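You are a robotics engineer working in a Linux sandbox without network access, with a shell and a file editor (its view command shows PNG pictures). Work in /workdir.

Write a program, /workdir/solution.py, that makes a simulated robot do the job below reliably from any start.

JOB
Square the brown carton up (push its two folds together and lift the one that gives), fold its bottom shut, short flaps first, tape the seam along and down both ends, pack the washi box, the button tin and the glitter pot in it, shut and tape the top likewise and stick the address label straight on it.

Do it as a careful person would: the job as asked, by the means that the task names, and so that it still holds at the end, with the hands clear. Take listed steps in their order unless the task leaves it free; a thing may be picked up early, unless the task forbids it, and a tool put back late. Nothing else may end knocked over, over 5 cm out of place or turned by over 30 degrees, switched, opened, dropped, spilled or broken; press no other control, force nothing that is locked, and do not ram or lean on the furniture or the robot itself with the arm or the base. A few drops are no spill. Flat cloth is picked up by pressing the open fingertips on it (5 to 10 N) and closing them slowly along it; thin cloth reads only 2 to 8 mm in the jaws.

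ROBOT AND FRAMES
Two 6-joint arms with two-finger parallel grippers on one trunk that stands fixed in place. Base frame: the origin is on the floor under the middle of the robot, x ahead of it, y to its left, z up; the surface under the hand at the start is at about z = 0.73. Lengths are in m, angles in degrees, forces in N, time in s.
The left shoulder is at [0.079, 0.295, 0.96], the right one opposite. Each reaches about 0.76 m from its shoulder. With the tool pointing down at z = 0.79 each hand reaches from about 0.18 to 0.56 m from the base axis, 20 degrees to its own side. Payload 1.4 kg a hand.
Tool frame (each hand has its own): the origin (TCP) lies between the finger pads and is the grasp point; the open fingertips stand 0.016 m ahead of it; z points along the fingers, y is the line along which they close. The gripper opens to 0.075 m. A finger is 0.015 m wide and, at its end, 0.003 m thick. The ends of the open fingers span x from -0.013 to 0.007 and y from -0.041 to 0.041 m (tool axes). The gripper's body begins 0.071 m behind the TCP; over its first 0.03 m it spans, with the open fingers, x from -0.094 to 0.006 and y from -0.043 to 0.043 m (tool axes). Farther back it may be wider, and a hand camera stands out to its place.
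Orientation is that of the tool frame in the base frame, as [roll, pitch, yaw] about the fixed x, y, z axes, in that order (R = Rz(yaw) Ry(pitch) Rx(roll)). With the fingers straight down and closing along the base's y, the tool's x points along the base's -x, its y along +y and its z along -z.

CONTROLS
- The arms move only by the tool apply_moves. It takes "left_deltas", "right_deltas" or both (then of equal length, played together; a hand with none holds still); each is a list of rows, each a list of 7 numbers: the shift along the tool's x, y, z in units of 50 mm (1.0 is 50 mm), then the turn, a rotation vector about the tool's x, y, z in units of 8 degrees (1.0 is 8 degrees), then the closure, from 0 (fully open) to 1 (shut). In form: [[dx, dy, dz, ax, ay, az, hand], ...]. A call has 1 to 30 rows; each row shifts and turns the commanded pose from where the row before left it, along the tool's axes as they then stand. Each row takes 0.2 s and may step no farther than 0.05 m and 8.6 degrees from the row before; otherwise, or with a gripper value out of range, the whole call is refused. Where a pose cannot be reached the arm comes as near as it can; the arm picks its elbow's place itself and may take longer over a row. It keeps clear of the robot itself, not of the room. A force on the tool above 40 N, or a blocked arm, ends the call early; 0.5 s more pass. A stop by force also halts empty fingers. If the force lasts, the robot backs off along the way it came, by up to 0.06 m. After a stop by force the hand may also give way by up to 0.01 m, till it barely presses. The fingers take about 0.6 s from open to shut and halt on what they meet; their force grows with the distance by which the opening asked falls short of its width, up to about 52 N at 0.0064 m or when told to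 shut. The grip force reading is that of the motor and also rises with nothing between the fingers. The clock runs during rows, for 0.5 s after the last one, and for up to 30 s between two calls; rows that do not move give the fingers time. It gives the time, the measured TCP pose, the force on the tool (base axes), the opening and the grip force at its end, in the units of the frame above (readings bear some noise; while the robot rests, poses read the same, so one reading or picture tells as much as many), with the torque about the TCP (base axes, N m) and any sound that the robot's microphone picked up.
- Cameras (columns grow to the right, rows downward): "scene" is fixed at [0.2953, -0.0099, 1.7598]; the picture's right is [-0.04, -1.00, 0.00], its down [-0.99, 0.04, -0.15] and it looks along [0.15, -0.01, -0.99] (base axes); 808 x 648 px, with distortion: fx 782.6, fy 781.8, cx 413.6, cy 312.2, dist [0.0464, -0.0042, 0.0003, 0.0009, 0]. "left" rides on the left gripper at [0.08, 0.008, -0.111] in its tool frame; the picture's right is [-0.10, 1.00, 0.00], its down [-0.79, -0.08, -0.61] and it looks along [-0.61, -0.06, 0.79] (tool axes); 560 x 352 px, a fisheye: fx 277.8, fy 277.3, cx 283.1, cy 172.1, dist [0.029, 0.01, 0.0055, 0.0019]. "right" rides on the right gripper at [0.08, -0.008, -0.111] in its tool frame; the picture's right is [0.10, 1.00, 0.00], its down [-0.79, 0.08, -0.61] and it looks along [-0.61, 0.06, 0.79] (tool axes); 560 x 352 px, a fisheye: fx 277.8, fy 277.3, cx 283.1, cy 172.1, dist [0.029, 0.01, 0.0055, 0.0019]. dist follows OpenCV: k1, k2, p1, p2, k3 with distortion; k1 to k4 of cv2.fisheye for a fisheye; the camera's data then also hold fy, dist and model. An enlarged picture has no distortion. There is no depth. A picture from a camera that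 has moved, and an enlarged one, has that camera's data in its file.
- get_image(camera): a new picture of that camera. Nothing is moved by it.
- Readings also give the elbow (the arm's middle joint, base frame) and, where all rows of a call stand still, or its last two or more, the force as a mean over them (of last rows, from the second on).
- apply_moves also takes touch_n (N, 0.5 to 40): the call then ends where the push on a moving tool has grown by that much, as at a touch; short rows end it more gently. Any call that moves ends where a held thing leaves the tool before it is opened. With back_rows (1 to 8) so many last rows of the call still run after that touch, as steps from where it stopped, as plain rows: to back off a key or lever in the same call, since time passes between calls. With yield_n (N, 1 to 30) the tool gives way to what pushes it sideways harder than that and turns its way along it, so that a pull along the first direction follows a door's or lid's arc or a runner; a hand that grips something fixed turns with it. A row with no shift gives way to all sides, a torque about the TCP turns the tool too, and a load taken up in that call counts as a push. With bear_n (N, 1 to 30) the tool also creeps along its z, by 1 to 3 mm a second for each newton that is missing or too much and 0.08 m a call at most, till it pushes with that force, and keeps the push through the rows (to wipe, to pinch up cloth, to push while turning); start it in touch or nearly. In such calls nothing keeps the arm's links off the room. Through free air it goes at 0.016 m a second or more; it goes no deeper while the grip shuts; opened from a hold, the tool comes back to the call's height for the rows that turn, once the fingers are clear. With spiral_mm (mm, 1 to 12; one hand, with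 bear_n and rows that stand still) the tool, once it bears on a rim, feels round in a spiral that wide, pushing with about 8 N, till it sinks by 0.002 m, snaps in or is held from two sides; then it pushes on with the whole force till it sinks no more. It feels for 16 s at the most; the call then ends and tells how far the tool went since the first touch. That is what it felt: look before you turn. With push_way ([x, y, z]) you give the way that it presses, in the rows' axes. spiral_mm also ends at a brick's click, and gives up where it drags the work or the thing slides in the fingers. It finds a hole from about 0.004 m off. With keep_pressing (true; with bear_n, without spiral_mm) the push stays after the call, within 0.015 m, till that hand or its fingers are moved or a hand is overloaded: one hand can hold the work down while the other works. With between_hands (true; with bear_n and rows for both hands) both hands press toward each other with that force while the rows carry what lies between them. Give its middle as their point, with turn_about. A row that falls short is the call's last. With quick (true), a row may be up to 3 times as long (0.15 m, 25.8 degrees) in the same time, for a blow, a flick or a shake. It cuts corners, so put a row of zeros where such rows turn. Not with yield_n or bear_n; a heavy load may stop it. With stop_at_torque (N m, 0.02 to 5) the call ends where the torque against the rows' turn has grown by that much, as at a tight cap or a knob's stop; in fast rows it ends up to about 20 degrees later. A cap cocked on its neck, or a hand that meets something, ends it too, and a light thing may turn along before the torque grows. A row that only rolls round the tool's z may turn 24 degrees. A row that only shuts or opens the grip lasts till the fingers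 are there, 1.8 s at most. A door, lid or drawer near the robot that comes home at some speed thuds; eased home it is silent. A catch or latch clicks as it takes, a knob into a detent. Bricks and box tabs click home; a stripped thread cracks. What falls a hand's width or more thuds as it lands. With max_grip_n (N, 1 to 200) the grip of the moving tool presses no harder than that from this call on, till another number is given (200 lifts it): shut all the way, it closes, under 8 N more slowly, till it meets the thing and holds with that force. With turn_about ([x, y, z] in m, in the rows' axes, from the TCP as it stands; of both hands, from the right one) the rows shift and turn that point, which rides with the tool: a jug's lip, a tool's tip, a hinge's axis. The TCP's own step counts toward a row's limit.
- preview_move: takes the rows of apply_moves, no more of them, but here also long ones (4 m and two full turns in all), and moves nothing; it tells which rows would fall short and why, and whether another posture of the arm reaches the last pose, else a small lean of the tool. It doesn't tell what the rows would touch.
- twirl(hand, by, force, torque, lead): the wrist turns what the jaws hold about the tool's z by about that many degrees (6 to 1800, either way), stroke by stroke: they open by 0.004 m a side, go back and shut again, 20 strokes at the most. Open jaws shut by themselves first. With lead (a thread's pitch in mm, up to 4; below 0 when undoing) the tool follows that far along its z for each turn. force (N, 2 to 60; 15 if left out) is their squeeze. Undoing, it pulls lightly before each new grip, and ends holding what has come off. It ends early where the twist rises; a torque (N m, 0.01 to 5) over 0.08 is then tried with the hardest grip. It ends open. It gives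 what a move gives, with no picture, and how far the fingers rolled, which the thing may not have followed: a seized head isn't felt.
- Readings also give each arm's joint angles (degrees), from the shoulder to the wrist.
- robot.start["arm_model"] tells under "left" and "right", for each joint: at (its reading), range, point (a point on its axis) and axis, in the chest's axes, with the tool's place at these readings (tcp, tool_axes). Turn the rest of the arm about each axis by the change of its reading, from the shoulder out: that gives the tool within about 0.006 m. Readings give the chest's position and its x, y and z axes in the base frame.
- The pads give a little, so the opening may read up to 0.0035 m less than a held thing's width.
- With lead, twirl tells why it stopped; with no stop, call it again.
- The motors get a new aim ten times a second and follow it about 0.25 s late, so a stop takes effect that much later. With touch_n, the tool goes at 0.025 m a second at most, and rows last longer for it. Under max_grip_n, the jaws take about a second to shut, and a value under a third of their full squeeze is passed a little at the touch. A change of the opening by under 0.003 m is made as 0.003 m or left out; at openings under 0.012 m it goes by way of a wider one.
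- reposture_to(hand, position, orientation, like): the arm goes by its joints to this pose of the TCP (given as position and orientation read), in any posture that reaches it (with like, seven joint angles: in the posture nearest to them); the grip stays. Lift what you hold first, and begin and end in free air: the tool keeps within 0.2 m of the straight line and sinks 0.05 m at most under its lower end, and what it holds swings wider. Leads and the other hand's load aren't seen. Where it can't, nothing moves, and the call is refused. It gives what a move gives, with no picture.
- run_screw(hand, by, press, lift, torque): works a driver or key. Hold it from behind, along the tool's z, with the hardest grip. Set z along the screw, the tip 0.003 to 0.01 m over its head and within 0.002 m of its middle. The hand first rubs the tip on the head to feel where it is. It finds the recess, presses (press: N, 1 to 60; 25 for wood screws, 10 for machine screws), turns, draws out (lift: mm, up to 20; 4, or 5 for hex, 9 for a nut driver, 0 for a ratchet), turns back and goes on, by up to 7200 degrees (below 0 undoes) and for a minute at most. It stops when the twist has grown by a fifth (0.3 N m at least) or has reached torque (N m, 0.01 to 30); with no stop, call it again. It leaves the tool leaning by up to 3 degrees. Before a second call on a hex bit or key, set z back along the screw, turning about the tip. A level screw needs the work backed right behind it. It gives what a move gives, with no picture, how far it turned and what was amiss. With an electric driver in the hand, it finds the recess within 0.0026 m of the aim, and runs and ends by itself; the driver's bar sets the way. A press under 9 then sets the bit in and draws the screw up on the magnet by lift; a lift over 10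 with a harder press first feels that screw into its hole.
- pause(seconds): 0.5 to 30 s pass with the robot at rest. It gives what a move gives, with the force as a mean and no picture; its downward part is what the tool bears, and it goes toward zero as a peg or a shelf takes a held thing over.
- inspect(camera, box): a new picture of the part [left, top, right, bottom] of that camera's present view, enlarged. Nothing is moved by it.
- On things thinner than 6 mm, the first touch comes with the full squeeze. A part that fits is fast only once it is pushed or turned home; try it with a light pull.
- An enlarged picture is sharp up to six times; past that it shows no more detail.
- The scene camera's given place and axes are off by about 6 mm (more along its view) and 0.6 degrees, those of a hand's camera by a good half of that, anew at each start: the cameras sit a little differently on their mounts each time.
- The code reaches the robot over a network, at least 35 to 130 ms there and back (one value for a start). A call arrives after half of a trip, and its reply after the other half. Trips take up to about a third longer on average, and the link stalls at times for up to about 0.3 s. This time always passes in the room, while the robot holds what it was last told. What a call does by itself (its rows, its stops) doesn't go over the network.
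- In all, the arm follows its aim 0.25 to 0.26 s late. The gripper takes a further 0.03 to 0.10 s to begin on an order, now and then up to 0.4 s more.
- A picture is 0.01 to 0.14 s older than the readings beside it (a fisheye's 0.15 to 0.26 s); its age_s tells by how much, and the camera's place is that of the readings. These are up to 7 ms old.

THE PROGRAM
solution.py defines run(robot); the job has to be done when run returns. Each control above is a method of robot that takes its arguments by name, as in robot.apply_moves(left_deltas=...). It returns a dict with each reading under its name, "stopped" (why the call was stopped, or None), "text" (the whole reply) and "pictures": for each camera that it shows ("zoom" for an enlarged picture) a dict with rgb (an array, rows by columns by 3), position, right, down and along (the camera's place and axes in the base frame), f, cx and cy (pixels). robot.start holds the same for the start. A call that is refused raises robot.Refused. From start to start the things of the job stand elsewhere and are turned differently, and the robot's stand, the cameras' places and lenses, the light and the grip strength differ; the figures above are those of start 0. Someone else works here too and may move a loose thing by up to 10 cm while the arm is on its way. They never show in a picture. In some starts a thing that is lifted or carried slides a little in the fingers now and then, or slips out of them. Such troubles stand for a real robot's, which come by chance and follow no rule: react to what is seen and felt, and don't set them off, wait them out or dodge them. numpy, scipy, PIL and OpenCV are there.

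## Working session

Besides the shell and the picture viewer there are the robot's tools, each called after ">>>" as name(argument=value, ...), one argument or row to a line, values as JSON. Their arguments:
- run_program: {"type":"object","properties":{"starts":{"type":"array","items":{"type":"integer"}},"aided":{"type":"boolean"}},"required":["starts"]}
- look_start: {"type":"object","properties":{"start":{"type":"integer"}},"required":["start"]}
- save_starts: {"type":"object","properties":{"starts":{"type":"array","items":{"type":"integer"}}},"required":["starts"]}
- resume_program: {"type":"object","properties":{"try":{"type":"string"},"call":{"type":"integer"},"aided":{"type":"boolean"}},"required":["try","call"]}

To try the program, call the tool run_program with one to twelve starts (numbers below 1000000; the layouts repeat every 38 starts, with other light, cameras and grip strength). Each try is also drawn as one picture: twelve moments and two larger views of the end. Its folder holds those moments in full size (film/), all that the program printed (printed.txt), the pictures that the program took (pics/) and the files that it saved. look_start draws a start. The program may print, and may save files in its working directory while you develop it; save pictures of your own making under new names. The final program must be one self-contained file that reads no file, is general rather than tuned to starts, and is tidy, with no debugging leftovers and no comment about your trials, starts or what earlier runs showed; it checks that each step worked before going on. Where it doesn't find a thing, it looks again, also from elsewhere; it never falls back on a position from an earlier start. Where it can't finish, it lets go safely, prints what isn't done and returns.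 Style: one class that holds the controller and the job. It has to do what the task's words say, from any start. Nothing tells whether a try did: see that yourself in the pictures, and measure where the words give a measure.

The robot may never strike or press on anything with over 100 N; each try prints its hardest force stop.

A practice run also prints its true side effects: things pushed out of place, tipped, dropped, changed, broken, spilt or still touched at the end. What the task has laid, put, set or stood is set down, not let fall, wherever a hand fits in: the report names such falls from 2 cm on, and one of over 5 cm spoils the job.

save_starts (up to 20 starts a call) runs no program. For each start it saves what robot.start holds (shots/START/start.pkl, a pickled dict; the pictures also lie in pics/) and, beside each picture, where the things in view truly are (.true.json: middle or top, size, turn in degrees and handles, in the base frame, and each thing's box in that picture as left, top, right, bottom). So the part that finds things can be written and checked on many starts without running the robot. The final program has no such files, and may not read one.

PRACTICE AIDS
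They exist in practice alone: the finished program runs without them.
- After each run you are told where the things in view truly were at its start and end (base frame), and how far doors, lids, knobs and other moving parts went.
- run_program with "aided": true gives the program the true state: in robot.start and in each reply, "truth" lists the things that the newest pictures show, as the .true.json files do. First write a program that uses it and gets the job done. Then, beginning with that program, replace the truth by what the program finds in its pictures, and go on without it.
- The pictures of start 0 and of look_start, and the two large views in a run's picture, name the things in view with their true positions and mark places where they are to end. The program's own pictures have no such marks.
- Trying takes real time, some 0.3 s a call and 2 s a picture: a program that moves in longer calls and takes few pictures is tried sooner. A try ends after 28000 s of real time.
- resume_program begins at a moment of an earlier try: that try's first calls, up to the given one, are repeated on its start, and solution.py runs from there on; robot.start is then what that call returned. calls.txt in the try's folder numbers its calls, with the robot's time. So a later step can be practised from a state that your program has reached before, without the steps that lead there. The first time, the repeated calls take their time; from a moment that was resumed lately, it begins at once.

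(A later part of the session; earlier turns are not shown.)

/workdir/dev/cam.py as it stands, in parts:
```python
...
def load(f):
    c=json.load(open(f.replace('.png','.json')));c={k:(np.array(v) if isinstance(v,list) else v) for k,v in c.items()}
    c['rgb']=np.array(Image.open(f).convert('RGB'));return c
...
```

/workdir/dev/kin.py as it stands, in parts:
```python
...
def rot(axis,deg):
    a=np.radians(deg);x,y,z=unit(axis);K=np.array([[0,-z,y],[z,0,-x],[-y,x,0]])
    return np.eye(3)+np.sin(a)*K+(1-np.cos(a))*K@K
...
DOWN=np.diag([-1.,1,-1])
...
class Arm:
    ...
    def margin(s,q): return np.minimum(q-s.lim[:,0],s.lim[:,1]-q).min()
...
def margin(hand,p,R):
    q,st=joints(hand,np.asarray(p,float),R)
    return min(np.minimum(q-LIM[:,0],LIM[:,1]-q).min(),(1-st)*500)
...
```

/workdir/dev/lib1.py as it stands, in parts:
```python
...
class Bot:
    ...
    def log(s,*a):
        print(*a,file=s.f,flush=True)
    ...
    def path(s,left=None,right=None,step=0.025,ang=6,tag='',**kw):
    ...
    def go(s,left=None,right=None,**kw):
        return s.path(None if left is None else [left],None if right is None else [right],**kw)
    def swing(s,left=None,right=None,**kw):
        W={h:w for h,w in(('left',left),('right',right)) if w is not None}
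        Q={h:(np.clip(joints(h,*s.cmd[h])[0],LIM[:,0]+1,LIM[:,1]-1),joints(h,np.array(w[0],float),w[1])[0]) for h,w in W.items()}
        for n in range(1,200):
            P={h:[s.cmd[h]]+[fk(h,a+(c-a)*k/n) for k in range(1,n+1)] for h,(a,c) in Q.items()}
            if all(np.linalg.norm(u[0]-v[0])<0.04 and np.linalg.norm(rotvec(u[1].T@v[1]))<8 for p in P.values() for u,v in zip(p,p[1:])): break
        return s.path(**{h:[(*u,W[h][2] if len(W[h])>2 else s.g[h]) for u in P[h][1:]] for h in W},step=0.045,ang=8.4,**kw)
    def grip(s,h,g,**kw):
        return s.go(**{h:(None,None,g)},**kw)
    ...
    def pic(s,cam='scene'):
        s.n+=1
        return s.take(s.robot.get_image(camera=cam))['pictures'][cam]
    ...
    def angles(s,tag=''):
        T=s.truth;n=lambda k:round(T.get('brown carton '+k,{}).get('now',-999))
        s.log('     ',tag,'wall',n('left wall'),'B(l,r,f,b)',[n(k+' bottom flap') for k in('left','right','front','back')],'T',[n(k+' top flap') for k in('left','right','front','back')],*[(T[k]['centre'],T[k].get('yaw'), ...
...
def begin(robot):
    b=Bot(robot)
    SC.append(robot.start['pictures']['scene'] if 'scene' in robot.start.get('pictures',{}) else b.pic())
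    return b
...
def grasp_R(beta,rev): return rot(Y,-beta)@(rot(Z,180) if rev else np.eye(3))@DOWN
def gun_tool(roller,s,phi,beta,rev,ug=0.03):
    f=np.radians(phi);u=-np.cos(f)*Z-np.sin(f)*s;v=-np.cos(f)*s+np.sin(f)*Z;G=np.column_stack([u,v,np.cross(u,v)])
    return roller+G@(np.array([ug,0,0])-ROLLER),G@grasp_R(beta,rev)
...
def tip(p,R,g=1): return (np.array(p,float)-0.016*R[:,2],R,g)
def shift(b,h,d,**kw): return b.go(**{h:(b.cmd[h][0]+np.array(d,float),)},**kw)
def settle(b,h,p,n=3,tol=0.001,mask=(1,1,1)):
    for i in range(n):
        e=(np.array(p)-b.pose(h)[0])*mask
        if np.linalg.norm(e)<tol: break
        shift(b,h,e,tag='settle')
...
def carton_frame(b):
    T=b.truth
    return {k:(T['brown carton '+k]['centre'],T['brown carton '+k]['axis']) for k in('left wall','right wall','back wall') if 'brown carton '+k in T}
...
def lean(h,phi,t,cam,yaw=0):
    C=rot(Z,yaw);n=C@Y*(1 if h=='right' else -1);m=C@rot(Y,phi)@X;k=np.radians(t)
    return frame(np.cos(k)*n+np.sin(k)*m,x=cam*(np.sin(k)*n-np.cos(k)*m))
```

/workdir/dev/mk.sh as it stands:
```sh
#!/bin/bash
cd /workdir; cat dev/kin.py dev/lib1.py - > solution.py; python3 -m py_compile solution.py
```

```bash
cd /workdir; dev/lg 60 90 | tail -24
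```

```text
       wall 88 B(l,r,f,b) [68, 65, 1, 2] T [0, 0, 0, 2] ([0.523, -0.111, 0.859], None, Non
  3 144.2  l  [311 -38 999] e [-8  4  2] [ 0  1 -1] F [0 0 2] o 0.0 q [42, 19, 84, 54, 70,
  3 144.2  r  [467 -66 907] e [-8  3  8] [1 1 1] F [-1 -1  5] o 0.0 q [13, 32, 99, 32, 50,
       wall 88 B(l,r,f,b) [100, 116, 1, 2] T [0, 0, 0, 2] ([0.523, -0.111, 0.859], None, N
  4 145.6  l  [329 -38 982] e [-9  4  2] [ 0  1 -1] F [-5  4  0] o 0.0 q [40, 22, 83, 53, 
       wall 88 B(l,r,f,b) [100, 116, 3, 2] T [0, 0, -1, 3] ([0.525, -0.111, 0.859], None, 
  5 146.8  l  [342 -42 980] e [-11   0   8] [-1  1 -1] F [-6  5  7] o 0.0 q [38, 25, 81, 5
       wall 89 B(l,r,f,b) [99, 115, 11, 2] T [0, 0, -1, 4] ([0.527, -0.111, 0.859], None, 
  6 147.9  l  [364 -44 973] e [-9 -2  9] [-2  1 -1] F [-6  5  6] o 0.0 q [37, 29, 76, 53, 
       wall 90 B(l,r,f,b) [99, 114, 26, 2] T [0, 0, -2, 5] ([0.528, -0.111, 0.859], None, 
  7 149.1  l  [385 -43 959] e [-8 -1  5] [-1  1 -1] F [-8  4  3] o 0.0 q [35, 34, 72, 54, 
       wall 90 B(l,r,f,b) [99, 114, 44, 2] T [0, 0, -2, 5] ([0.528, -0.111, 0.859], None, 
  9 151.0  r  [ 486  -95 1040] e [2 4 1] [ 0 -1  0] F [-2  0 -1] o 0.0 q [8, 28, 73, 62, 5
       wall 90 B(l,r,f,b) [86, 87, 42, 1] T [0, 0, -2, 5] ([0.53, -0.112, 0.859], None, No
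 10 152.5  l  [397 -45 922] e [-11  -3  12] [-2  1 -1] F [-2  2 12] o 0.0 q [34, 38, 75, 4
       wall 90 B(l,r,f,b) [87, 87, 50, 1] T [0, 0, -3, 3] ([0.568, -0.128, 0.859], None, N
 11 153.9  r  [ 563 -147 1035] e [2 3 2] [1 0 0] F [-6  0 -2] o 0.0 q [1, 46, 44, 73, 50, 
 12 155.3  r  [ 557 -146  994] e [ 2  4 14] [ 2 -2  1] F [ 2 -2 12] o 0.0 q [1, 42, 62, 58
       wall 90 B(l,r,f,b) [87, 87, 49, -1] T [0, 0, -2, 8] ([0.575, -0.128, 0.858], None, 
 13 159.2  r  [ 470 -151  921] e [10  0  9] [ 0 -4  1] F [ 1 -7 13] o 0.0 q [1, 25, 106, 3
       wall 90 B(l,r,f,b) [89, 89, 76, 1] T [0, 0, 6, 1] ([0.545, -0.148, 0.859], None, No
 15 160.7  l  [ 406  -46 1014] e [-2 -4  4] [-2 -1 -1] F [-6  3 -2] o 0.0 q [34, 39, 50, 6
 15 160.7  r  [ 461 -149 1010] e [ 1  2 -2] [ 0 -1  1] F [ 0 -1 -3] o 0.0 q [2, 19, 93, 52
       wall 89 B(l,r,f,b) [86, 85, 36, 1] T [0, 0, 1, 1] ([0.556, -0.144, 0.859], None, No
```

```bash
cd /workdir
python3 - <<'E'
import json,glob
for s in range(38):
    for k in('scene','right'):
        for t in json.load(open(f'/workdir/shots/{s}/pics/000_{k}.true.json'))['things']:
            if 'gun' in t['name']: print(s,k,{a:b for a,b in t.items() if a not in('box','name')})
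E
ls runs/007_start33; grep -n "truly\|gun" runs/007_start33/printed.txt | head -3 | cut -c1-300
```

```text
calls.txt
film
film.png
log.txt
pics
printed.txt
solution.py
```

```bash
cd /workdir; sed -n '/^def run/,$p' runs/007_start33/solution.py | head -30; grep -h "gun" runs/00[5-9]*/log.txt | head -3 | cut -c1-400
```

```text
def run(robot):
    b=begin(robot)
    G=rot(Z,-1);h=np.array([0.425,-0.511,0.759]);R=G@grasp_R(35,0);p=h+G@[0.035,0,-0.004]
    b.path(left=[([0.3,0.3,1.0],DOWN)],right=[(p+[0,0,0.15],R),(p-R[:,2]*0.07,R,0.3)])
    b.pic('right')
    b.go(right=(p,R),step=0.015)
    b.pic('right')
    b.grip('right',1)
    b.pic('right');b.angles()
    b.go(right=(p+[0,0,0.1],R),step=0.015)
    b.pic('right');b.angles()
    b.log(robot.pause(seconds=2)['text'])
    s=rot(Z,165)@X
    b.go(right=(p+[-0.05,0.1,0.25],R))
    p1,R1=gun_tool(np.array([0.55,-0.25,0.82]),s,20,35,0)
    b.log(joints('right',p1,R1))
    b.go(right=(p1,R1))
    b.pic('right');b.angles();b.pic()
{'name': 'red tape gun', 'centre': [0.519, -0.495, 0.759], 'size': [0.307, 0.125, 0.058], 'yaw': -1.0, 'tilt': 0, 'foot_top_z': [0.73, 0.788], 'handles': [[0.425, -0.511, 0.759]]}
{'name': 'red tape gun', 'centre': [0.519, -0.495, 0.759], 'size': [0.307, 0.125, 0.058], 'yaw': -1.0, 'tilt': 0, 'foot_top_z': [0.73, 0.788], 'handles': [[0.425, -0.511, 0.759]]}
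```

```bash
cd /workdir; cat > tmp/s3.py <<'E'
import sys;sys.path.insert(0,'dev')
from kin import *
exec(open('dev/lib1.py').read())
def rng(r,s,beta,rev):
    ok=[p for p in range(-60,111,5) if margin('right',*gun_tool(r,s,p,beta,rev,0.035))>3]
    return set(ok)
for rev in(0,1):
  for beta in((20,35,50) if not rev else (0,20,35)):
    for az in((150,165,180) if not rev else (90,110,130,150)):
        s=rot(Z,az)@X;out=''
        for cx,cy in((0.42,-0.2),(0.50,-0.2)):
            for top in(0.911,0.831):
                c=np.array([cx,cy,top])
                A=rng(c-0.125*s-0.05*Z,s,beta,rev)&rng(c-0.125*s+0.012*Z,s,beta,rev)
                B=rng(c-0.11*s+0.012*Z,s,beta,rev)&rng(c+0.11*s+0.012*Z,s,beta,rev)
                C=rng(c+0.125*s-0.06*Z,s,beta,rev)&rng(c+0.125*s+0.012*Z,s,beta,rev)
                out+=' |'+' '.join(f'{min(k)}:{max(k)}' if k else '-' for k in(A,B,C))
        print(rev,beta,az,out)
E
python3 tmp/s3.py
```

```text
0 20 150  |45:70 - - |45:55 - - |50:75 65:65 - |50:65 - -
0 20 165  |5:75 5:55 -25:45 |-5:65 -5:40 -45:25 |15:80 15:65 -25:45 |10:75 10:50 -35:35
0 20 180  |30:85 - 90:90 |20:80 15:80 15:90 |35:85 35:60 - |30:85 25:85 5:90
0 35 150  |0:70 - - |-10:60 - -55:-55 |35:75 70:70 - |35:65 - -
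0 35 165  |10:75 10:50 -10:90 |0:65 0:45 -30:90 |20:80 20:70 -10:50 |15:70 10:50 -25:35
0 35 180  |25:80 - 90:90 |15:75 15:80 -5:90 |30:85 30:80 20:80 |25:80 20:80 0:90
0 50 150  |5:70 - - |-5:60 - -40:85 |30:75 - - |5:70 - -
0 50 165  |15:70 15:25 0:20 |5:65 5:25 -20:90 |25:80 20:70 0:35 |15:70 15:55 -15:35
0 50 180  |25:80 20:45 30:35 |15:70 10:75 -5:85 |30:80 30:80 15:90 |25:75 20:60 0:90
1 0 90  |-60:70 -60:90 -45:110 |-30:40 -45:65 -20:110 |-60:80 -60:100 -50:110 |-45:55 -50:80 -30:110
1 0 110  |-60:65 -60:80 -50:90 |-60:40 -45:60 -20:60 |-60:70 -60:85 -60:100 |-60:45 -55:65 -30:80
1 0 130  |-60:65 -60:75 -55:65 |-60:40 -55:60 -20:35 |-60:70 -60:85 -60:65 |-55:50 -60:65 -50:35
1 0 150  |-45:65 -55:60 -60:35 |-50:45 -60:35 -35:5 |-15:70 -20:65 -60:45 |-20:50 -25:45 -60:25
1 20 90  |-60:85 -60:80 -60:75 |-60:80 -60:80 -50:75 |-60:90 -60:95 -60:90 |-60:85 -60:90 -55:80
1 20 110  |-60:75 -60:85 -60:95 |-60:65 -60:75 -60:90 |-60:80 -60:90 -60:100 |-60:70 -60:80 -60:95
1 20 130  |-30:75 -35:85 -60:85 |-40:60 -50:70 -60:75 |-10:75 -15:85 -60:80 |-20:65 -25:75 -60:70
1 20 150  |-5:65 -5:75 -60:65 |-10:60 -15:60 -60:35 |10:75 5:80 -60:65 |0:65 0:60 -60:40
1 35 90  |-60:85 -60:30 -60:30 |-60:85 -60:45 -60:40 |-60:90 -60:25 -60:20 |-60:90 -60:40 -60:35
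1 35 110  |-45:85 -50:80 -60:75 |-55:80 -60:80 -60:75 |-20:85 -25:90 -60:90 |-35:80 -45:85 -60:90
1 35 130  |-10:80 -10:85 -60:80 |-20:65 -25:75 -60:80 |5:80 5:85 -60:85 |-5:70 -10:80 -60:85
1 35 150  |5:70 5:75 -35:85 |-5:60 -5:65 -50:80 |15:75 15:85 -25:80 |10:65 5:75 -40:70
```

```bash
cd /workdir; cat >> dev/lib1.py <<'E'
def gun_grasp(h,yaw,beta,rev,ug=0.035):
    G=rot(Z,yaw);return np.array([h[0],h[1],0.752])+G@[ug,0,0],G@grasp_R(beta,rev)
def take_gun(b,h,yaw,beta,rev):
    p,R=gun_grasp(h,yaw,beta,rev)
    b.swing(right=(p+0.14*Z,R,0.2));b.go(right=(p+0.05*Z,R));settle(b,'right',p+0.05*Z,n=1)
    shift(b,'right',-0.05*Z,step=0.015);b.grip('right',1,max_grip_n=200)
def turn_gun(b,h,yaw,h2,yaw2):
    take_gun(b,h,yaw,15,0)
    p,R=gun_grasp(h2,yaw2,15,0);b.go(right=(p+0.004*Z,R),step=0.015,ang=5)
    b.grip('right',0.2);shift(b,'right',0.14*Z)
E
dev/mk.sh <<'E'
def run(robot):
    b=begin(robot);b.watch=['brown carton back wall']
    c=np.array([0.446,-0.11,0.908])
    R={'right':lean('right',82,48,1),'left':rot(X,-30)@rot(Y,-3)@DOWN}
    L=lambda u,v,y=0.06:tip(c+[-0.087+u,y,v],R['left'])
    bar=c+[0.03,0.052,0]
    b.cmd={'left':L(0.035,0.032)[:2],'right':tip(bar-0.02*Z,R['right'])[:2]}
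    b.go(right=tip(bar+[0.01,-0.03,0.12],R['right']));b.angles()
    R['right']=lean('right',75,50,1)
    def at(a,r=0.06,y=0.03):
        k=np.radians(a);return tip(c+0.082*X+r*(-np.sin(k)*X+np.cos(k)*Z)+y*Y,R['right'])
    b.go(right=at(-15,0.12));b.go(right=at(-30,0.07));b.angles()
    b.path(right=[at(a) for a in(-15,0,15,30,45,55)],step=0.012);b.angles()
    b.path(left=[L(0.05,0.015),L(0.06,-0.01)],right=[at(75),at(100)],step=0.012);b.angles()
    b.go(left=(b.cmd['left'][0]+0.1*Z,),right=(b.cmd['right'][0]+0.1*Z,));b.angles()
    b.go(right=(b.cmd['right'][0]+[0,-0.2,0.03],))
    b.log(carton_frame(b));b.pic()
    turn_gun(b,[0.456,-0.455],-21,[0.42,-0.6],35)
    b.pic();b.log(b.truth.get('red tape gun'))
E
```

```text
(no output)
```

>>> resume_program(
  try="026_start22",
  call=87,
  aided=true,
)

```text
start 22: the program ran to its end; ended at 176 s after 17 calls; force stops 0; side effects: none; picture: runs/027_start22/film.png
truly, at the start (base frame, m): brown carton middle [0.484, -0.094, 0.732], turned -91.0 degrees; washi box middle [0.57, 0.227, 0.75], turned -108.0 degrees; brown carton inside top [0.442, -0.094, 0.813], turned -91.0 degrees; button tin middle [0.664, 0.248, 0.752], turned -95.0 degrees; glitter pot middle [0.641, 0.162, 0.761], turned -105.0 degrees; address label middle [0.765, 0.175, 0.811], turned -105.0 degrees; brown carton left bottom flap middle [0.4, -0.063, 0.738], turned to 0.0 degrees (shut 90.0, open 0.0); brown carton front bottom flap middle [0.395, -0.093, 0.732], turned to 0.0 degrees (shut 90.0, open 0.0); brown carton back bottom flap middle [0.393, -0.253, 0.741], turned to 0.0 degrees (shut 90.0, open 0.0); brown carton left wall middle [0.485, -0.064, 0.738], turned to 2.0 degrees (shut 90.0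, open 0.0); brown carton back wall middle [0.482, -0.254, 0.741], turned to 178.0 degrees (shut 90.0, open 0.0); brown carton left top flap middle [0.57, -0.065, 0.738], turned to 0.0 degrees (shut 90.0, open 0.0); brown carton front top flap middle [0.573, -0.095, 0.732], turned to 0.0 degrees (shut 90.0, open 0.0); brown carton back top flap middle [0.571, -0.255, 0.741], turned to 0.0 degrees (shut 90.0, open 0.0)
truly, at the end (base frame, m): brown carton middle [0.386, -0.08, 0.859], turned -116.0 degrees; washi box middle [0.57, 0.227, 0.75], turned -108.0 degrees; brown carton inside top [0.459, -0.116, 0.901], turned -116.0 degrees; button tin middle [0.664, 0.248, 0.752], turned -95.0 degrees; glitter pot middle [0.641, 0.162, 0.761], turned -105.0 degrees; address label middle [0.765, 0.175, 0.811], turned -105.0 degrees; brown carton front bottom flap middle [0.402, -0.088, 0.944], turned to 26.5 degrees (shut 90.0, open 0.0); brown carton left bottom flap middle [0.493, -0.05, 0.904], turned to 88.5 degrees (shut 90.0, open 0.0); brown carton back bottom flap middle [0.51, -0.134, 0.936], turned to 44.8 degrees (shut 90.0, open 0.0); red tape gun middle [0.488, -0.529, 0.759], turned 36.0 degrees; brown carton right bottom flap middle [0.428, -0.177, 0.905], turned to 88.0 degrees (shut 90.0, open 0.0); brown carton left wall middle [0.51, -0.013, 0.859], turned to 91.9 degrees (shut 90.0, open 0.0); brown carton back wall middle [0.535, -0.146, 0.859], turned to 88.1 degrees (shut 90.0, open 0.0); brown carton right wall middle [0.412, -0.214, 0.859], turned to 91.9 degrees (shut 90.0, open 0.0); brown carton front top flap middle [0.386, -0.08, 0.77], turned to 0.1 degrees (shut 90.0, open 0.0); brown carton left top flap middle [0.509, -0.013, 0.774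], turned to 1.0 degrees (shut 90.0, open 0.0)
truly, parts that move: brown carton left bottom flap turns from 90 (shut) to 0 (open) degrees: 0 at the start, 0 to 99.8 on the way, 88.5 at the end; brown carton front bottom flap turns from 90 (shut) to 0 (open) degrees: 0 at the start, 0 to 57.4 on the way, 26.5 at the end; brown carton back bottom flap turns from 90 (shut) to 0 (open) degrees: 0 at the start, 0 to 90.3 on the way, 44.8 at the end; brown carton left wall turns from 90 (shut) to 0 (open) degrees: 2 at the start, 2 to 91.9 on the way, 91.9 at the end; brown carton back wall turns from 90 (shut) to 0 (open) degrees: 178 at the start, 88.1 to 178 on the way, 88.1 at the end; brown carton left top flap turns from 90 (shut) to 0 (open) degrees: 0 at the start, 0 to 1 on the way, 1 at the end; brown carton front top flap turns from 90 (shut) to 0 (open) degrees: 0 at the start, -1.5 to 1.8 on the way, 0.1 at the end; brown carton back top flap turns from 90 (shut) to 0 (open) degrees: 0 at the start, 0 to 17.4 on the way, 5.2 at the end
```

```bash
cd /workdir; dev/lg 60 110 | tail -28
```

```text
runs/027_start22
  1 151.0  r  [ 486  -95 1040] e [2 4 1] [ 0 -1  0] F [-2  0 -2] o 0.0 q [8, 28, 73, 63, 50, 101] 
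       wall 90 B(l,r,f,b) [86, 87, 42, 1] T [0, -999, -2, 5] ([0.53, -0.112, 0.859], None, None)
  2 152.2  r  [ 554  -86 1041] e [-2  5  5] [1 0 1] F [-6  0 -2] o 0.0 q [9, 43, 49, 66, 51, 100] 
  3 153.3  r  [ 559  -85 1000] e [-1  5 19] [ 2 -2  1] F [-1 -3 20] o 0.0 q [8, 42, 61, 54, 51, 100] 
       wall 90 B(l,r,f,b) [84, 85, 31, 15] T [1, 0, -1, 17] ([0.554, -0.111, 0.855], None, None)
  4 156.1  r  [475 -86 963] e [0 4 8] [ 1 -2  2] F [ 6 -1  3] o 0.0 q [10, 24, 98, 34, 52, 101] 
       wall 91 B(l,r,f,b) [89, 88, 35, 68] T [1, 0, 2, 5] ([0.537, -0.119, 0.859], None, None)
  5 157.8  l  [391 -48 933] e [-28  -6  21] [-4  6 -2] F [-5  6 18] o 0.0 q [34, 40, 70, 53, 60, 39] 
  5 157.8  r  [477 -87 934] e [11  4 24] [ 2 -5  1] F [ 3 -7 20] o 0.0 q [10, 25, 106, 21, 52, 102] 
       wall 92 B(l,r,f,b) [90, 90, 57, 90] T [1, 0, 1, 4] ([0.536, -0.121, 0.859], None, None)
  6 159.2  l  [ 416  -46 1015] e [-3 -4  3] [-2 -1 -1] F [-6  4 -2] o 0.0 q [34, 42, 45, 71, 66, 38] 
  6 159.2  r  [ 467  -88 1012] e [1 2 3] [ 1 -1  1] F [ 1  1 -3] o 0.0 q [10, 20, 92, 45, 52, 102] 
       wall 92 B(l,r,f,b) [88, 88, 26, 45] T [1, 0, 0, 5] ([0.535, -0.146, 0.859], None, None)
  7 161.6  r  [ 468 -291 1040] e [2 0 0] [0 0 0] F [-6  2 -2] o 0.0 q [-19, 31, 68, 83, 48, 65] 
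{'left wall': ([0.51, -0.013, 0.859], [0.0, 0.0, 1.0]), 'right wall': ([0.412, -0.214, 0.859], [0.0, 0.0, 1.0]
  9 164.5  r  [ 490 -459  892] e [1 9 0] [2 1 0] F [-5  2  1] o 0.0598 q [-21, 41, 68, 57, 88, 1] 
 10 165.8  r  [ 489 -460  802] e [0 7 0] [1 1 1] F [0 0 3] o 0.0598 q [-21, 46, 80, 40, 89, 0] 
 11 166.6 settle r  [ 492 -468  802] e [ 3  6 -1] [1 0 0] F [-6  3  0] o 0.0598 q [-22, 47, 80, 39, 89, -1] 
 12 168.0  r  [ 490 -468  754] e [1 7 1] [1 1 0] F [0 0 1] o 0.0598 q [-22, 52, 82, 32, 89, -1] 
 13 169.2  r  [ 491 -470  753] e [2 5 1] [1 0 0] F [-6  2  3] o 0.0218 q [-22, 52, 82, 32, 89, -1] 
 14 172.2  r  [ 450 -579  755] e [ 1  1 -1] [-1  1 -1] F [-5  4 -2] o 0.0218 q [-35, 58, 70, 48, 77, -69] 
 15 173.9  r  [ 450 -579  755] e [ 1  1 -1] [-1  1  0] F [ 1 -1  0] o 0.0598 q [-35, 58, 70, 48, 77, -70] 
 16 175.7  r  [ 455 -581  890] e [ 7 -1 -6] [0 0 0] F [ 0  0 -2] o 0.0598 q [-35, 51, 50, 74, 76, -70] 
{'name': 'red tape gun', 'centre': [0.488, -0.529, 0.759], 'size': [0.307, 0.125, 0.058], 'yaw': 36.0, 'tilt':
```

```bash
cd /workdir; ls; cat dev/kin.py; cat dev/lib1.py
```

```text
__pycache__
dev
pics
runs
shots
solution.py
start0
tmp
import numpy as np
from scipy.spatial.transform import Rotation as Rot
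np.set_printoptions(precision=4,suppress=True,linewidth=200)
X,Y,Z=np.eye(3)
def unit(v):
    v=np.asarray(v,float); return v/np.linalg.norm(v)
def rot(axis,deg):
    a=np.radians(deg);x,y,z=unit(axis);K=np.array([[0,-z,y],[z,0,-x],[-y,x,0]])
    return np.eye(3)+np.sin(a)*K+(1-np.cos(a))*K@K
def rpy(o): return Rot.from_euler('xyz',o,degrees=True).as_matrix()
def rotvec(R): return Rot.from_matrix(R).as_rotvec(degrees=True)
DOWN=np.diag([-1.,1,-1])
def frame(z,x=None,y=None):
    z=unit(z)
    if x is not None:
        x=unit(x-z*np.dot(x,z));y=np.cross(z,x)
    else:
        y=unit(y-z*np.dot(y,z));x=np.cross(y,z)
    return np.column_stack([x,y,z])
class Arm:
    def __init__(s,model,chest=(0,0,0.96)):
        k=[0,1,3,4,5,6]
        s.q0=np.array(model['at'])[k];s.lim=np.array(model['range'])[k]
        s.pt=np.array(model['point'])[k]+chest;s.ax=np.array([unit(model['axis'][i]) for i in k])
        s.tcp=np.array(model['tcp'])+chest
        u,_,v=np.linalg.svd(np.array(model['tool_axes']).T);s.R0=u@v
    def fk(s,q,full=False):
        R=np.eye(3);t=np.zeros(3);P=[];A=[]
        for i in range(6):
            P.append(R@s.pt[i]+t);A.append(R@s.ax[i])
            Q=rot(s.ax[i],q[i]-s.q0[i]);t=t+R@(s.pt[i]-Q@s.pt[i]);R=R@Q
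        if full: return R@s.tcp+t,R@s.R0,np.array(P),np.array(A)
        return R@s.tcp+t,R@s.R0
    def ik(s,p,R,q=None,it=40):
        q=(s.q0 if q is None else np.array(q,float)).copy()
        for _ in range(it):
            p1,R1,P,A=s.fk(q,True)
            e=np.r_[p-p1,0.2*np.radians(rotvec(R@R1.T))]
            if np.linalg.norm(e)<2e-4: break
            J=np.vstack([np.cross(A,p1-P).T,0.2*A.T])
            d=np.degrees(J.T@np.linalg.solve(J@J.T+1e-4*np.eye(6),e))
            d*=min(1,25/max(1e-9,abs(d).max()))
            q=np.clip(q+d,s.lim[:,0],s.lim[:,1])
        return q,np.linalg.norm(e)
    def margin(s,q): return np.minimum(q-s.lim[:,0],s.lim[:,1]-q).min()
LIM=np.array([[-148,173],[-88,118],[2,175],[-88,88],[2,178],[-118,118]],float)
def joints(hand,p,R):
    """Joint angles for a tool pose, and the stretch of the arm (over 1: out of reach)."""
    m=1 if hand=='right' else -1
    w=p-0.1664*R[:,2]-0.044*R[:,0]-[0.06,-0.3*m,0.96]
    az=np.arctan2(w[1],w[0]);c,s=np.cos(az),np.sin(az)
    A=np.array([[c,s,0],[-s,c,0],[0,0,1]])@R
    pitch=np.arctan2(-A[2,2],A[0,2]);yaw=np.arcsin(np.clip(A[1,2],-1,1))
    r,h=np.hypot(w[0],w[1])-0.02-0.074*np.cos(pitch),w[2]+0.074*np.sin(pitch)
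    a,b,d=0.264,0.25224,np.hypot(r,h)
    q2=np.pi/2-np.arctan2(h,r)-np.arccos(np.clip((a*a+d*d-b*b)/(2*a*d),-1,1))
    q3=np.pi-np.arccos(np.clip((a*a+b*b-d*d)/(2*a*b),-1,1))+0.24018
    up=np.array([np.sin(pitch),0,np.cos(pitch)])
    q6=np.arctan2(-up@A[:,1]*-1,-up@A[:,0])
    q=np.degrees([az*m,q2,q3,pitch-q2-q3+np.pi/2,np.pi/2-m*yaw,m*q6])
    return q,d/(a+b)
def margin(hand,p,R):
    q,st=joints(hand,np.asarray(p,float),R)
    return min(np.minimum(q-LIM[:,0],LIM[:,1]-q).min(),(1-st)*500)
def fk(hand,q):
    m=1 if hand=='right' else -1
    q=np.radians(q);pitch=q[1]+q[2]+q[3]-np.pi/2;yaw=m*(np.pi/2-q[4]);roll=m*q[5];e=q[1]+q[2]-0.24018
    d=np.array([np.cos(pitch),0,-np.sin(pitch)]);up=np.array([np.sin(pitch),0,np.cos(pitch)])
    z=np.cos(yaw)*d+np.sin(yaw)*Y;side=np.cross(up,z)
    A=rot(Z,np.degrees(m*q[0]));R=A@np.column_stack([np.sin(roll)*side-np.cos(roll)*up,np.sin(roll)*up+np.cos(roll)*side,z])
    w=np.array([0.02+0.264*np.sin(q[1])+0.25224*np.sin(e),0,0.264*np.cos(q[1])+0.25224*np.cos(e)])+0.074*d
    return A@w+[0.06,-0.3*m,0.96]+0.1664*R[:,2]+0.044*R[:,0],R
import pickle, json
class Bot:
    def __init__(s,robot):
        s.robot=robot;s.r=robot.start;s.f=open('log.txt','w');s.n=0
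        s.cmd={h:s.pose(h) for h in('left','right')}
        s.g={h:(0.0 if s.r[h+'_opening']>0.07 else 1.0) for h in s.cmd}
        s.truth={};s.watch=['brown carton']
        s.take(s.r)
    def log(s,*a):
        print(*a,file=s.f,flush=True)
    def take(s,r):
        if 'left_position' in r: s.r=r
        for t in r.get('truth',[]): s.truth[t['name']]=t
        return r
    def pose(s,h): return np.array(s.r[h+'_position'],float),rpy(s.r[h+'_orientation'])
    def rows(s,h,pts):
        p,R=s.cmd[h];out=[]
        for p1,R1,g in pts:
            out.append([float(v) for v in(*(R.T@(p1-p)/0.05),*(rotvec(R.T@R1)/8),g)]);p,R=p1,R1
        return out
    def path(s,left=None,right=None,step=0.025,ang=6,tag='',**kw):
        W={h:w for h,w in(('left',left),('right',right)) if w is not None}
        pts={h:[] for h in W};cur={h:(*s.cmd[h],s.g[h]) for h in W}
        for i in range(max(len(w) for w in W.values())):
            nxt={}
            for h,w in W.items():
                t=w[min(i,len(w)-1)]
                nxt[h]=(cur[h][0] if t[0] is None else np.array(t[0],float),cur[h][1] if len(t)<2 or t[1] is None else t[1],cur[h][2] if len(t)<3 else t[2])
            n=max(1,*[int(np.ceil(max(np.linalg.norm(nxt[h][0]-cur[h][0])/step,np.linalg.norm(rotvec(cur[h][1].T@nxt[h][1]))/ang)-1e-6)) for h in W])
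            for h in W:
                rv=rotvec(cur[h][1].T@nxt[h][1])
                for k in range(1,n+1):
                    pts[h].append((cur[h][0]+(nxt[h][0]-cur[h][0])*k/n,cur[h][1]@Rot.from_rotvec(rv*k/n,degrees=True).as_matrix(),nxt[h][2]))
            cur=nxt
        for h in W:
            for p,R,g in pts[h]:
                if margin(h,p,R)<-0.5:
                    s.log('UNREACHABLE',tag,h,p,np.round(joints(h,p,R)[0]),joints(h,p,R)[1]);raise SystemExit
        for i in range(0,len(pts[h]),30):
            r=s.take(s.robot.apply_moves(**{h+'_deltas':s.rows(h,pts[h][i:i+30]) for h in W},**kw));s.n+=1
            for h in W:
                p,R,g=pts[h][i:i+30][-1];s.cmd[h]=(p,R);s.g[h]=g
                if any(k.startswith(h+' hand out') for k in r): s.cmd[h]=s.pose(h)
            if r['stopped'] or 'bear_n' in kw or 'yield_n' in kw:
                for h in W: s.cmd[h]=s.pose(h)
                if r['stopped']: break
        s.show(tag,W)
        return r
    def go(s,left=None,right=None,**kw):
        return s.path(None if left is None else [left],None if right is None else [right],**kw)
    def swing(s,left=None,right=None,**kw):
        W={h:w for h,w in(('left',left),('right',right)) if w is not None}
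        Q={h:(np.clip(joints(h,*s.cmd[h])[0],LIM[:,0]+1,LIM[:,1]-1),joints(h,np.array(w[0],float),w[1])[0]) for h,w in W.items()}
        for n in range(1,200):
            P={h:[s.cmd[h]]+[fk(h,a+(c-a)*k/n) for k in range(1,n+1)] for h,(a,c) in Q.items()}
            if all(np.linalg.norm(u[0]-v[0])<0.04 and np.linalg.norm(rotvec(u[1].T@v[1]))<8 for p in P.values() for u,v in zip(p,p[1:])): break
        return s.path(**{h:[(*u,W[h][2] if len(W[h])>2 else s.g[h]) for u in P[h][1:]] for h in W},step=0.045,ang=8.4,**kw)
    def grip(s,h,g,**kw):
        return s.go(**{h:(None,None,g)},**kw)
    def show(s,tag='',hands=('left','right')):
        r=s.r
        for h in hands:
            p,R=s.pose(h)
            s.log(f"{s.n:3d} {r['clock']:.1f} {tag} {h[0]} ",np.round(p*1000).astype(int),'e',np.round((p-s.cmd[h][0])*1000).astype(int),np.round(rotvec(R@s.cmd[h][1].T)).astype(int),'F',np.round(r[h+'_contact_force']).astype(int),'o',r[h+'_opening'],'q',[round(v) for i,v in enumerate(r[h+'_joint angles']) if i!=2],r['stopped'] or '',*[f'{k[:16]}:{v}' for k,v in r.items() if k not in KNOWN and not k.startswith(('left_','right_','chest')) and 'allow' not in k])
    def pic(s,cam='scene'):
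        s.n+=1
        return s.take(s.robot.get_image(camera=cam))['pictures'][cam]
    def zoom(s,box,cam='scene'):
        s.n+=1
        return s.take(s.robot.inspect(camera=cam,box=[int(v) for v in box]))['pictures']['zoom']
    def zoom_at(s,p,size):
        c=SC[0];d=np.array(p)-c['position'];z=d@c['along'];u=c['cx']+c['f']*(d@c['right'])/z;v=c['cy']+c['f']*(d@c['down'])/z;w=c['f']*size/z/2
        return s.zoom([max(0,u-w),max(0,v-w*.8),min(808,u+w),min(648,v+w*.8)])
    def angles(s,tag=''):
        T=s.truth;n=lambda k:round(T.get('brown carton '+k,{}).get('now',-999))
        s.log('     ',tag,'wall',n('left wall'),'B(l,r,f,b)',[n(k+' bottom flap') for k in('left','right','front','back')],'T',[n(k+' top flap') for k in('left','right','front','back')],*[(T[k]['centre'],T[k].get('yaw'),T[k].get('tilt')) for k in s.watch if k in T])
KNOWN={'stopped','text','clock','truth','pictures','arm_model'}
SC=[]
def begin(robot):
    b=Bot(robot)
    SC.append(robot.start['pictures']['scene'] if 'scene' in robot.start.get('pictures',{}) else b.pic())
    return b
ROLLER=np.array([0.231,-0.034,0])
def grasp_R(beta,rev): return rot(Y,-beta)@(rot(Z,180) if rev else np.eye(3))@DOWN
def gun_tool(roller,s,phi,beta,rev,ug=0.03):
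    f=np.radians(phi);u=-np.cos(f)*Z-np.sin(f)*s;v=-np.cos(f)*s+np.sin(f)*Z;G=np.column_stack([u,v,np.cross(u,v)])
    return roller+G@(np.array([ug,0,0])-ROLLER),G@grasp_R(beta,rev)
def look(hand,cam,target,off=25,roll=0):
    cam=np.array(cam,float);d=unit(np.array(target)-cam)
    R=frame(d,x=-Z if abs(d[2])<0.98 else -X)@rot(Z,roll)@rot(Y,off)
    return cam-R@[0.08,0.008 if hand=='left' else -0.008,-0.111],R
def zoom_hand(b,hand,p,size):
    pp,R=b.pose(hand);m=1 if hand=='left' else -1
    d=R.T@(np.array(p)-pp)-[0.08,0.008*m,-0.111]
    x,y,z=d@[-0.1*m,1,0],d@[-0.79,-0.08*m,-0.61],d@[-0.61,-0.06*m,0.79]
    r=np.hypot(x,y);t=np.arctan2(r,z);u,v=283+278*t*x/r,172+278*t*y/r;w=278*size/np.linalg.norm(d)/2
    return b.zoom([max(0,u-w),max(0,v-w*.63),min(560,u+w),min(352,v+w*.63)],hand)
def tip(p,R,g=1): return (np.array(p,float)-0.016*R[:,2],R,g)
def shift(b,h,d,**kw): return b.go(**{h:(b.cmd[h][0]+np.array(d,float),)},**kw)
def settle(b,h,p,n=3,tol=0.001,mask=(1,1,1)):
    for i in range(n):
        e=(np.array(p)-b.pose(h)[0])*mask
        if np.linalg.norm(e)<tol: break
        shift(b,h,e,tag='settle')
def hover(b,h,gap=0.002):
    R=b.cmd[h][1]
    shift(b,h,-0.035*Z,step=0.002,touch_n=4,tag='touch')
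    p=b.pose(h)[0];b.go(**{h:(p+0.003*Z,R)})
    settle(b,h,p+gap*Z,mask=(0,0,1),tol=0.0007)
def plant(b,h,lag=0.004,n=10,d=-Z,st=0.004):
    e0=None
    for i in range(n):
        shift(b,h,st*d,tag='plant')
        e=(b.cmd[h][0]-b.pose(h)[0])@d
        e0=e if e0 is None else min(e0,e+0.001)
        if i and e-e0>lag: return True
    return False
def hover(b,h,gap=0.002):
    plant(b,h)
    p=b.pose(h)[0]+0.001*Z
    shift(b,h,(p[2]+gap+0.002-b.cmd[h][0][2])*Z)
    settle(b,h,p+gap*Z,mask=(0,0,1),tol=0.0007)
def square(b,top=90):
    t=b.truth['brown carton'];c=np.array(t['centre']);c[2]=0.73;C=rot(Z,t['yaw']+90);ey=C@Y
    RL=C@rot(X,-32)@rot(Y,-10)@DOWN;RR=C@rot(X,32)@rot(Y,-5)@DOWN
    lf=c+0.11*ey;rf=c-0.27*ey
    b.go(left=tip(lf+0.02*ey+0.15*Z,RL),right=tip(rf-0.02*ey+0.15*Z,RR))
    b.go(left=tip(lf+0.02*ey+0.012*Z,RL),right=tip(rf-0.02*ey+0.012*Z,RR))
    plant(b,'left');hover(b,'right',0.006)
    shift(b,'right',ey*0.04,step=0.005)
    shift(b,'right',ey*0.04+0.003*Z,step=0.005);b.angles()
    p0=b.pose('right')[0]
    for a in(10,20,30,45,60,75,top):
        k=np.radians(a);pre=np.interp(a,[10,30,60],[0.036,0.02,0.012])
        b.go(right=(p0+0.16*((1-np.cos(k))*ey+(np.sin(k)-0.035)*Z)+pre*ey+np.interp(a,[10,60],[0.008,-0.002])*Z,),step=0.008);b.angles()
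def side_pose(h,c,yaw,phi,t,gap,g=1):
    C=rot(Z,yaw);n=C@Y*(1 if h=='right' else -1);m=C@rot(Y,phi)@X
    k=np.radians(t);R=frame(np.cos(k)*n+np.sin(k)*m,x=np.sin(k)*n-np.cos(k)*m)
    return tip(c-n*(0.117+gap),R,g)
def both(c,yaw,phi,t,gap,g=1): return {h:side_pose(h,np.array(c,float),yaw,phi,t,gap,g) for h in('left','right')}
def carton_frame(b):
    T=b.truth
    return {k:(T['brown carton '+k]['centre'],T['brown carton '+k]['axis']) for k in('left wall','right wall','back wall') if 'brown carton '+k in T}
def pitched(p,C=np.eye(3),cam=1):
    k=np.radians(p);return frame(C@[np.cos(k),0,-np.sin(k)],x=cam*C@Y)
def stand_up(b,crease,yaw,goal,hand='right',cam=-1,L=0.176):
    C=rot(Z,yaw);ex=C@X
    def held(cr,p,g=1,d=0.06): R=pitched(p,C,cam);return (cr-d*R[:,2],R,g)
    R=pitched(50,C,cam);edge=crease-0.08*ex
    p0=edge+0.03*ex+0.012*Z
    b.swing(**{hand:(p0-0.07*ex+0.04*Z,R,0)})
    b.go(**{hand:(p0-0.05*ex,R,0)});b.go(**{hand:(p0,R,0)},step=0.01);b.angles()
    b.go(**{hand:held(crease+0.005*Z,50,0.5)},step=0.008);b.angles()
    b.go(**{hand:held(crease+0.005*Z,50,1)},max_grip_n=20);b.angles();b.pic()
    E=np.array([goal[0]-0.083,goal[1],0.73]);r=np.hypot(L,0.163);a0=np.degrees(np.arctan2(0.163,L))
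    at=lambda a,dr=0:E+(r+dr)*(-np.cos(np.radians(a0+a))*X+np.sin(np.radians(a0+a))*Z)
    b.go(**{hand:held(crease+0.05*Z-0.04*ex,60)},step=0.015);b.angles()
    C=np.eye(3)
    b.go(**{hand:held(at(30),80)},step=0.015);b.angles();b.pic()
    for a in(45,60,75,90):
        b.go(**{hand:held(at(a,-0.002),80 if a<70 else 75)},step=0.015);b.angles()
    b.pic()
    b.grip(hand,0.5);b.go(**{hand:(b.cmd[hand][0]-0.05*b.cmd[hand][1][:,2],)});b.pic();b.angles()
def lean(h,phi,t,cam,yaw=0):
    C=rot(Z,yaw);n=C@Y*(1 if h=='right' else -1);m=C@rot(Y,phi)@X;k=np.radians(t)
    return frame(np.cos(k)*n+np.sin(k)*m,x=cam*(np.sin(k)*n-np.cos(k)*m))
def gun_grasp(h,yaw,beta,rev,ug=0.035):
    G=rot(Z,yaw);return np.array([h[0],h[1],0.752])+G@[ug,0,0],G@grasp_R(beta,rev)
def take_gun(b,h,yaw,beta,rev):
    p,R=gun_grasp(h,yaw,beta,rev)
    b.swing(right=(p+0.14*Z,R,0.2));b.go(right=(p+0.05*Z,R));settle(b,'right',p+0.05*Z,n=1)
    shift(b,'right',-0.05*Z,step=0.015);b.grip('right',1,max_grip_n=200)
def turn_gun(b,h,yaw,h2,yaw2):
    take_gun(b,h,yaw,15,0)
    p,R=gun_grasp(h2,yaw2,15,0);b.go(right=(p+0.004*Z,R),step=0.015,ang=5)
    b.grip('right',0.2);shift(b,'right',0.14*Z)
```

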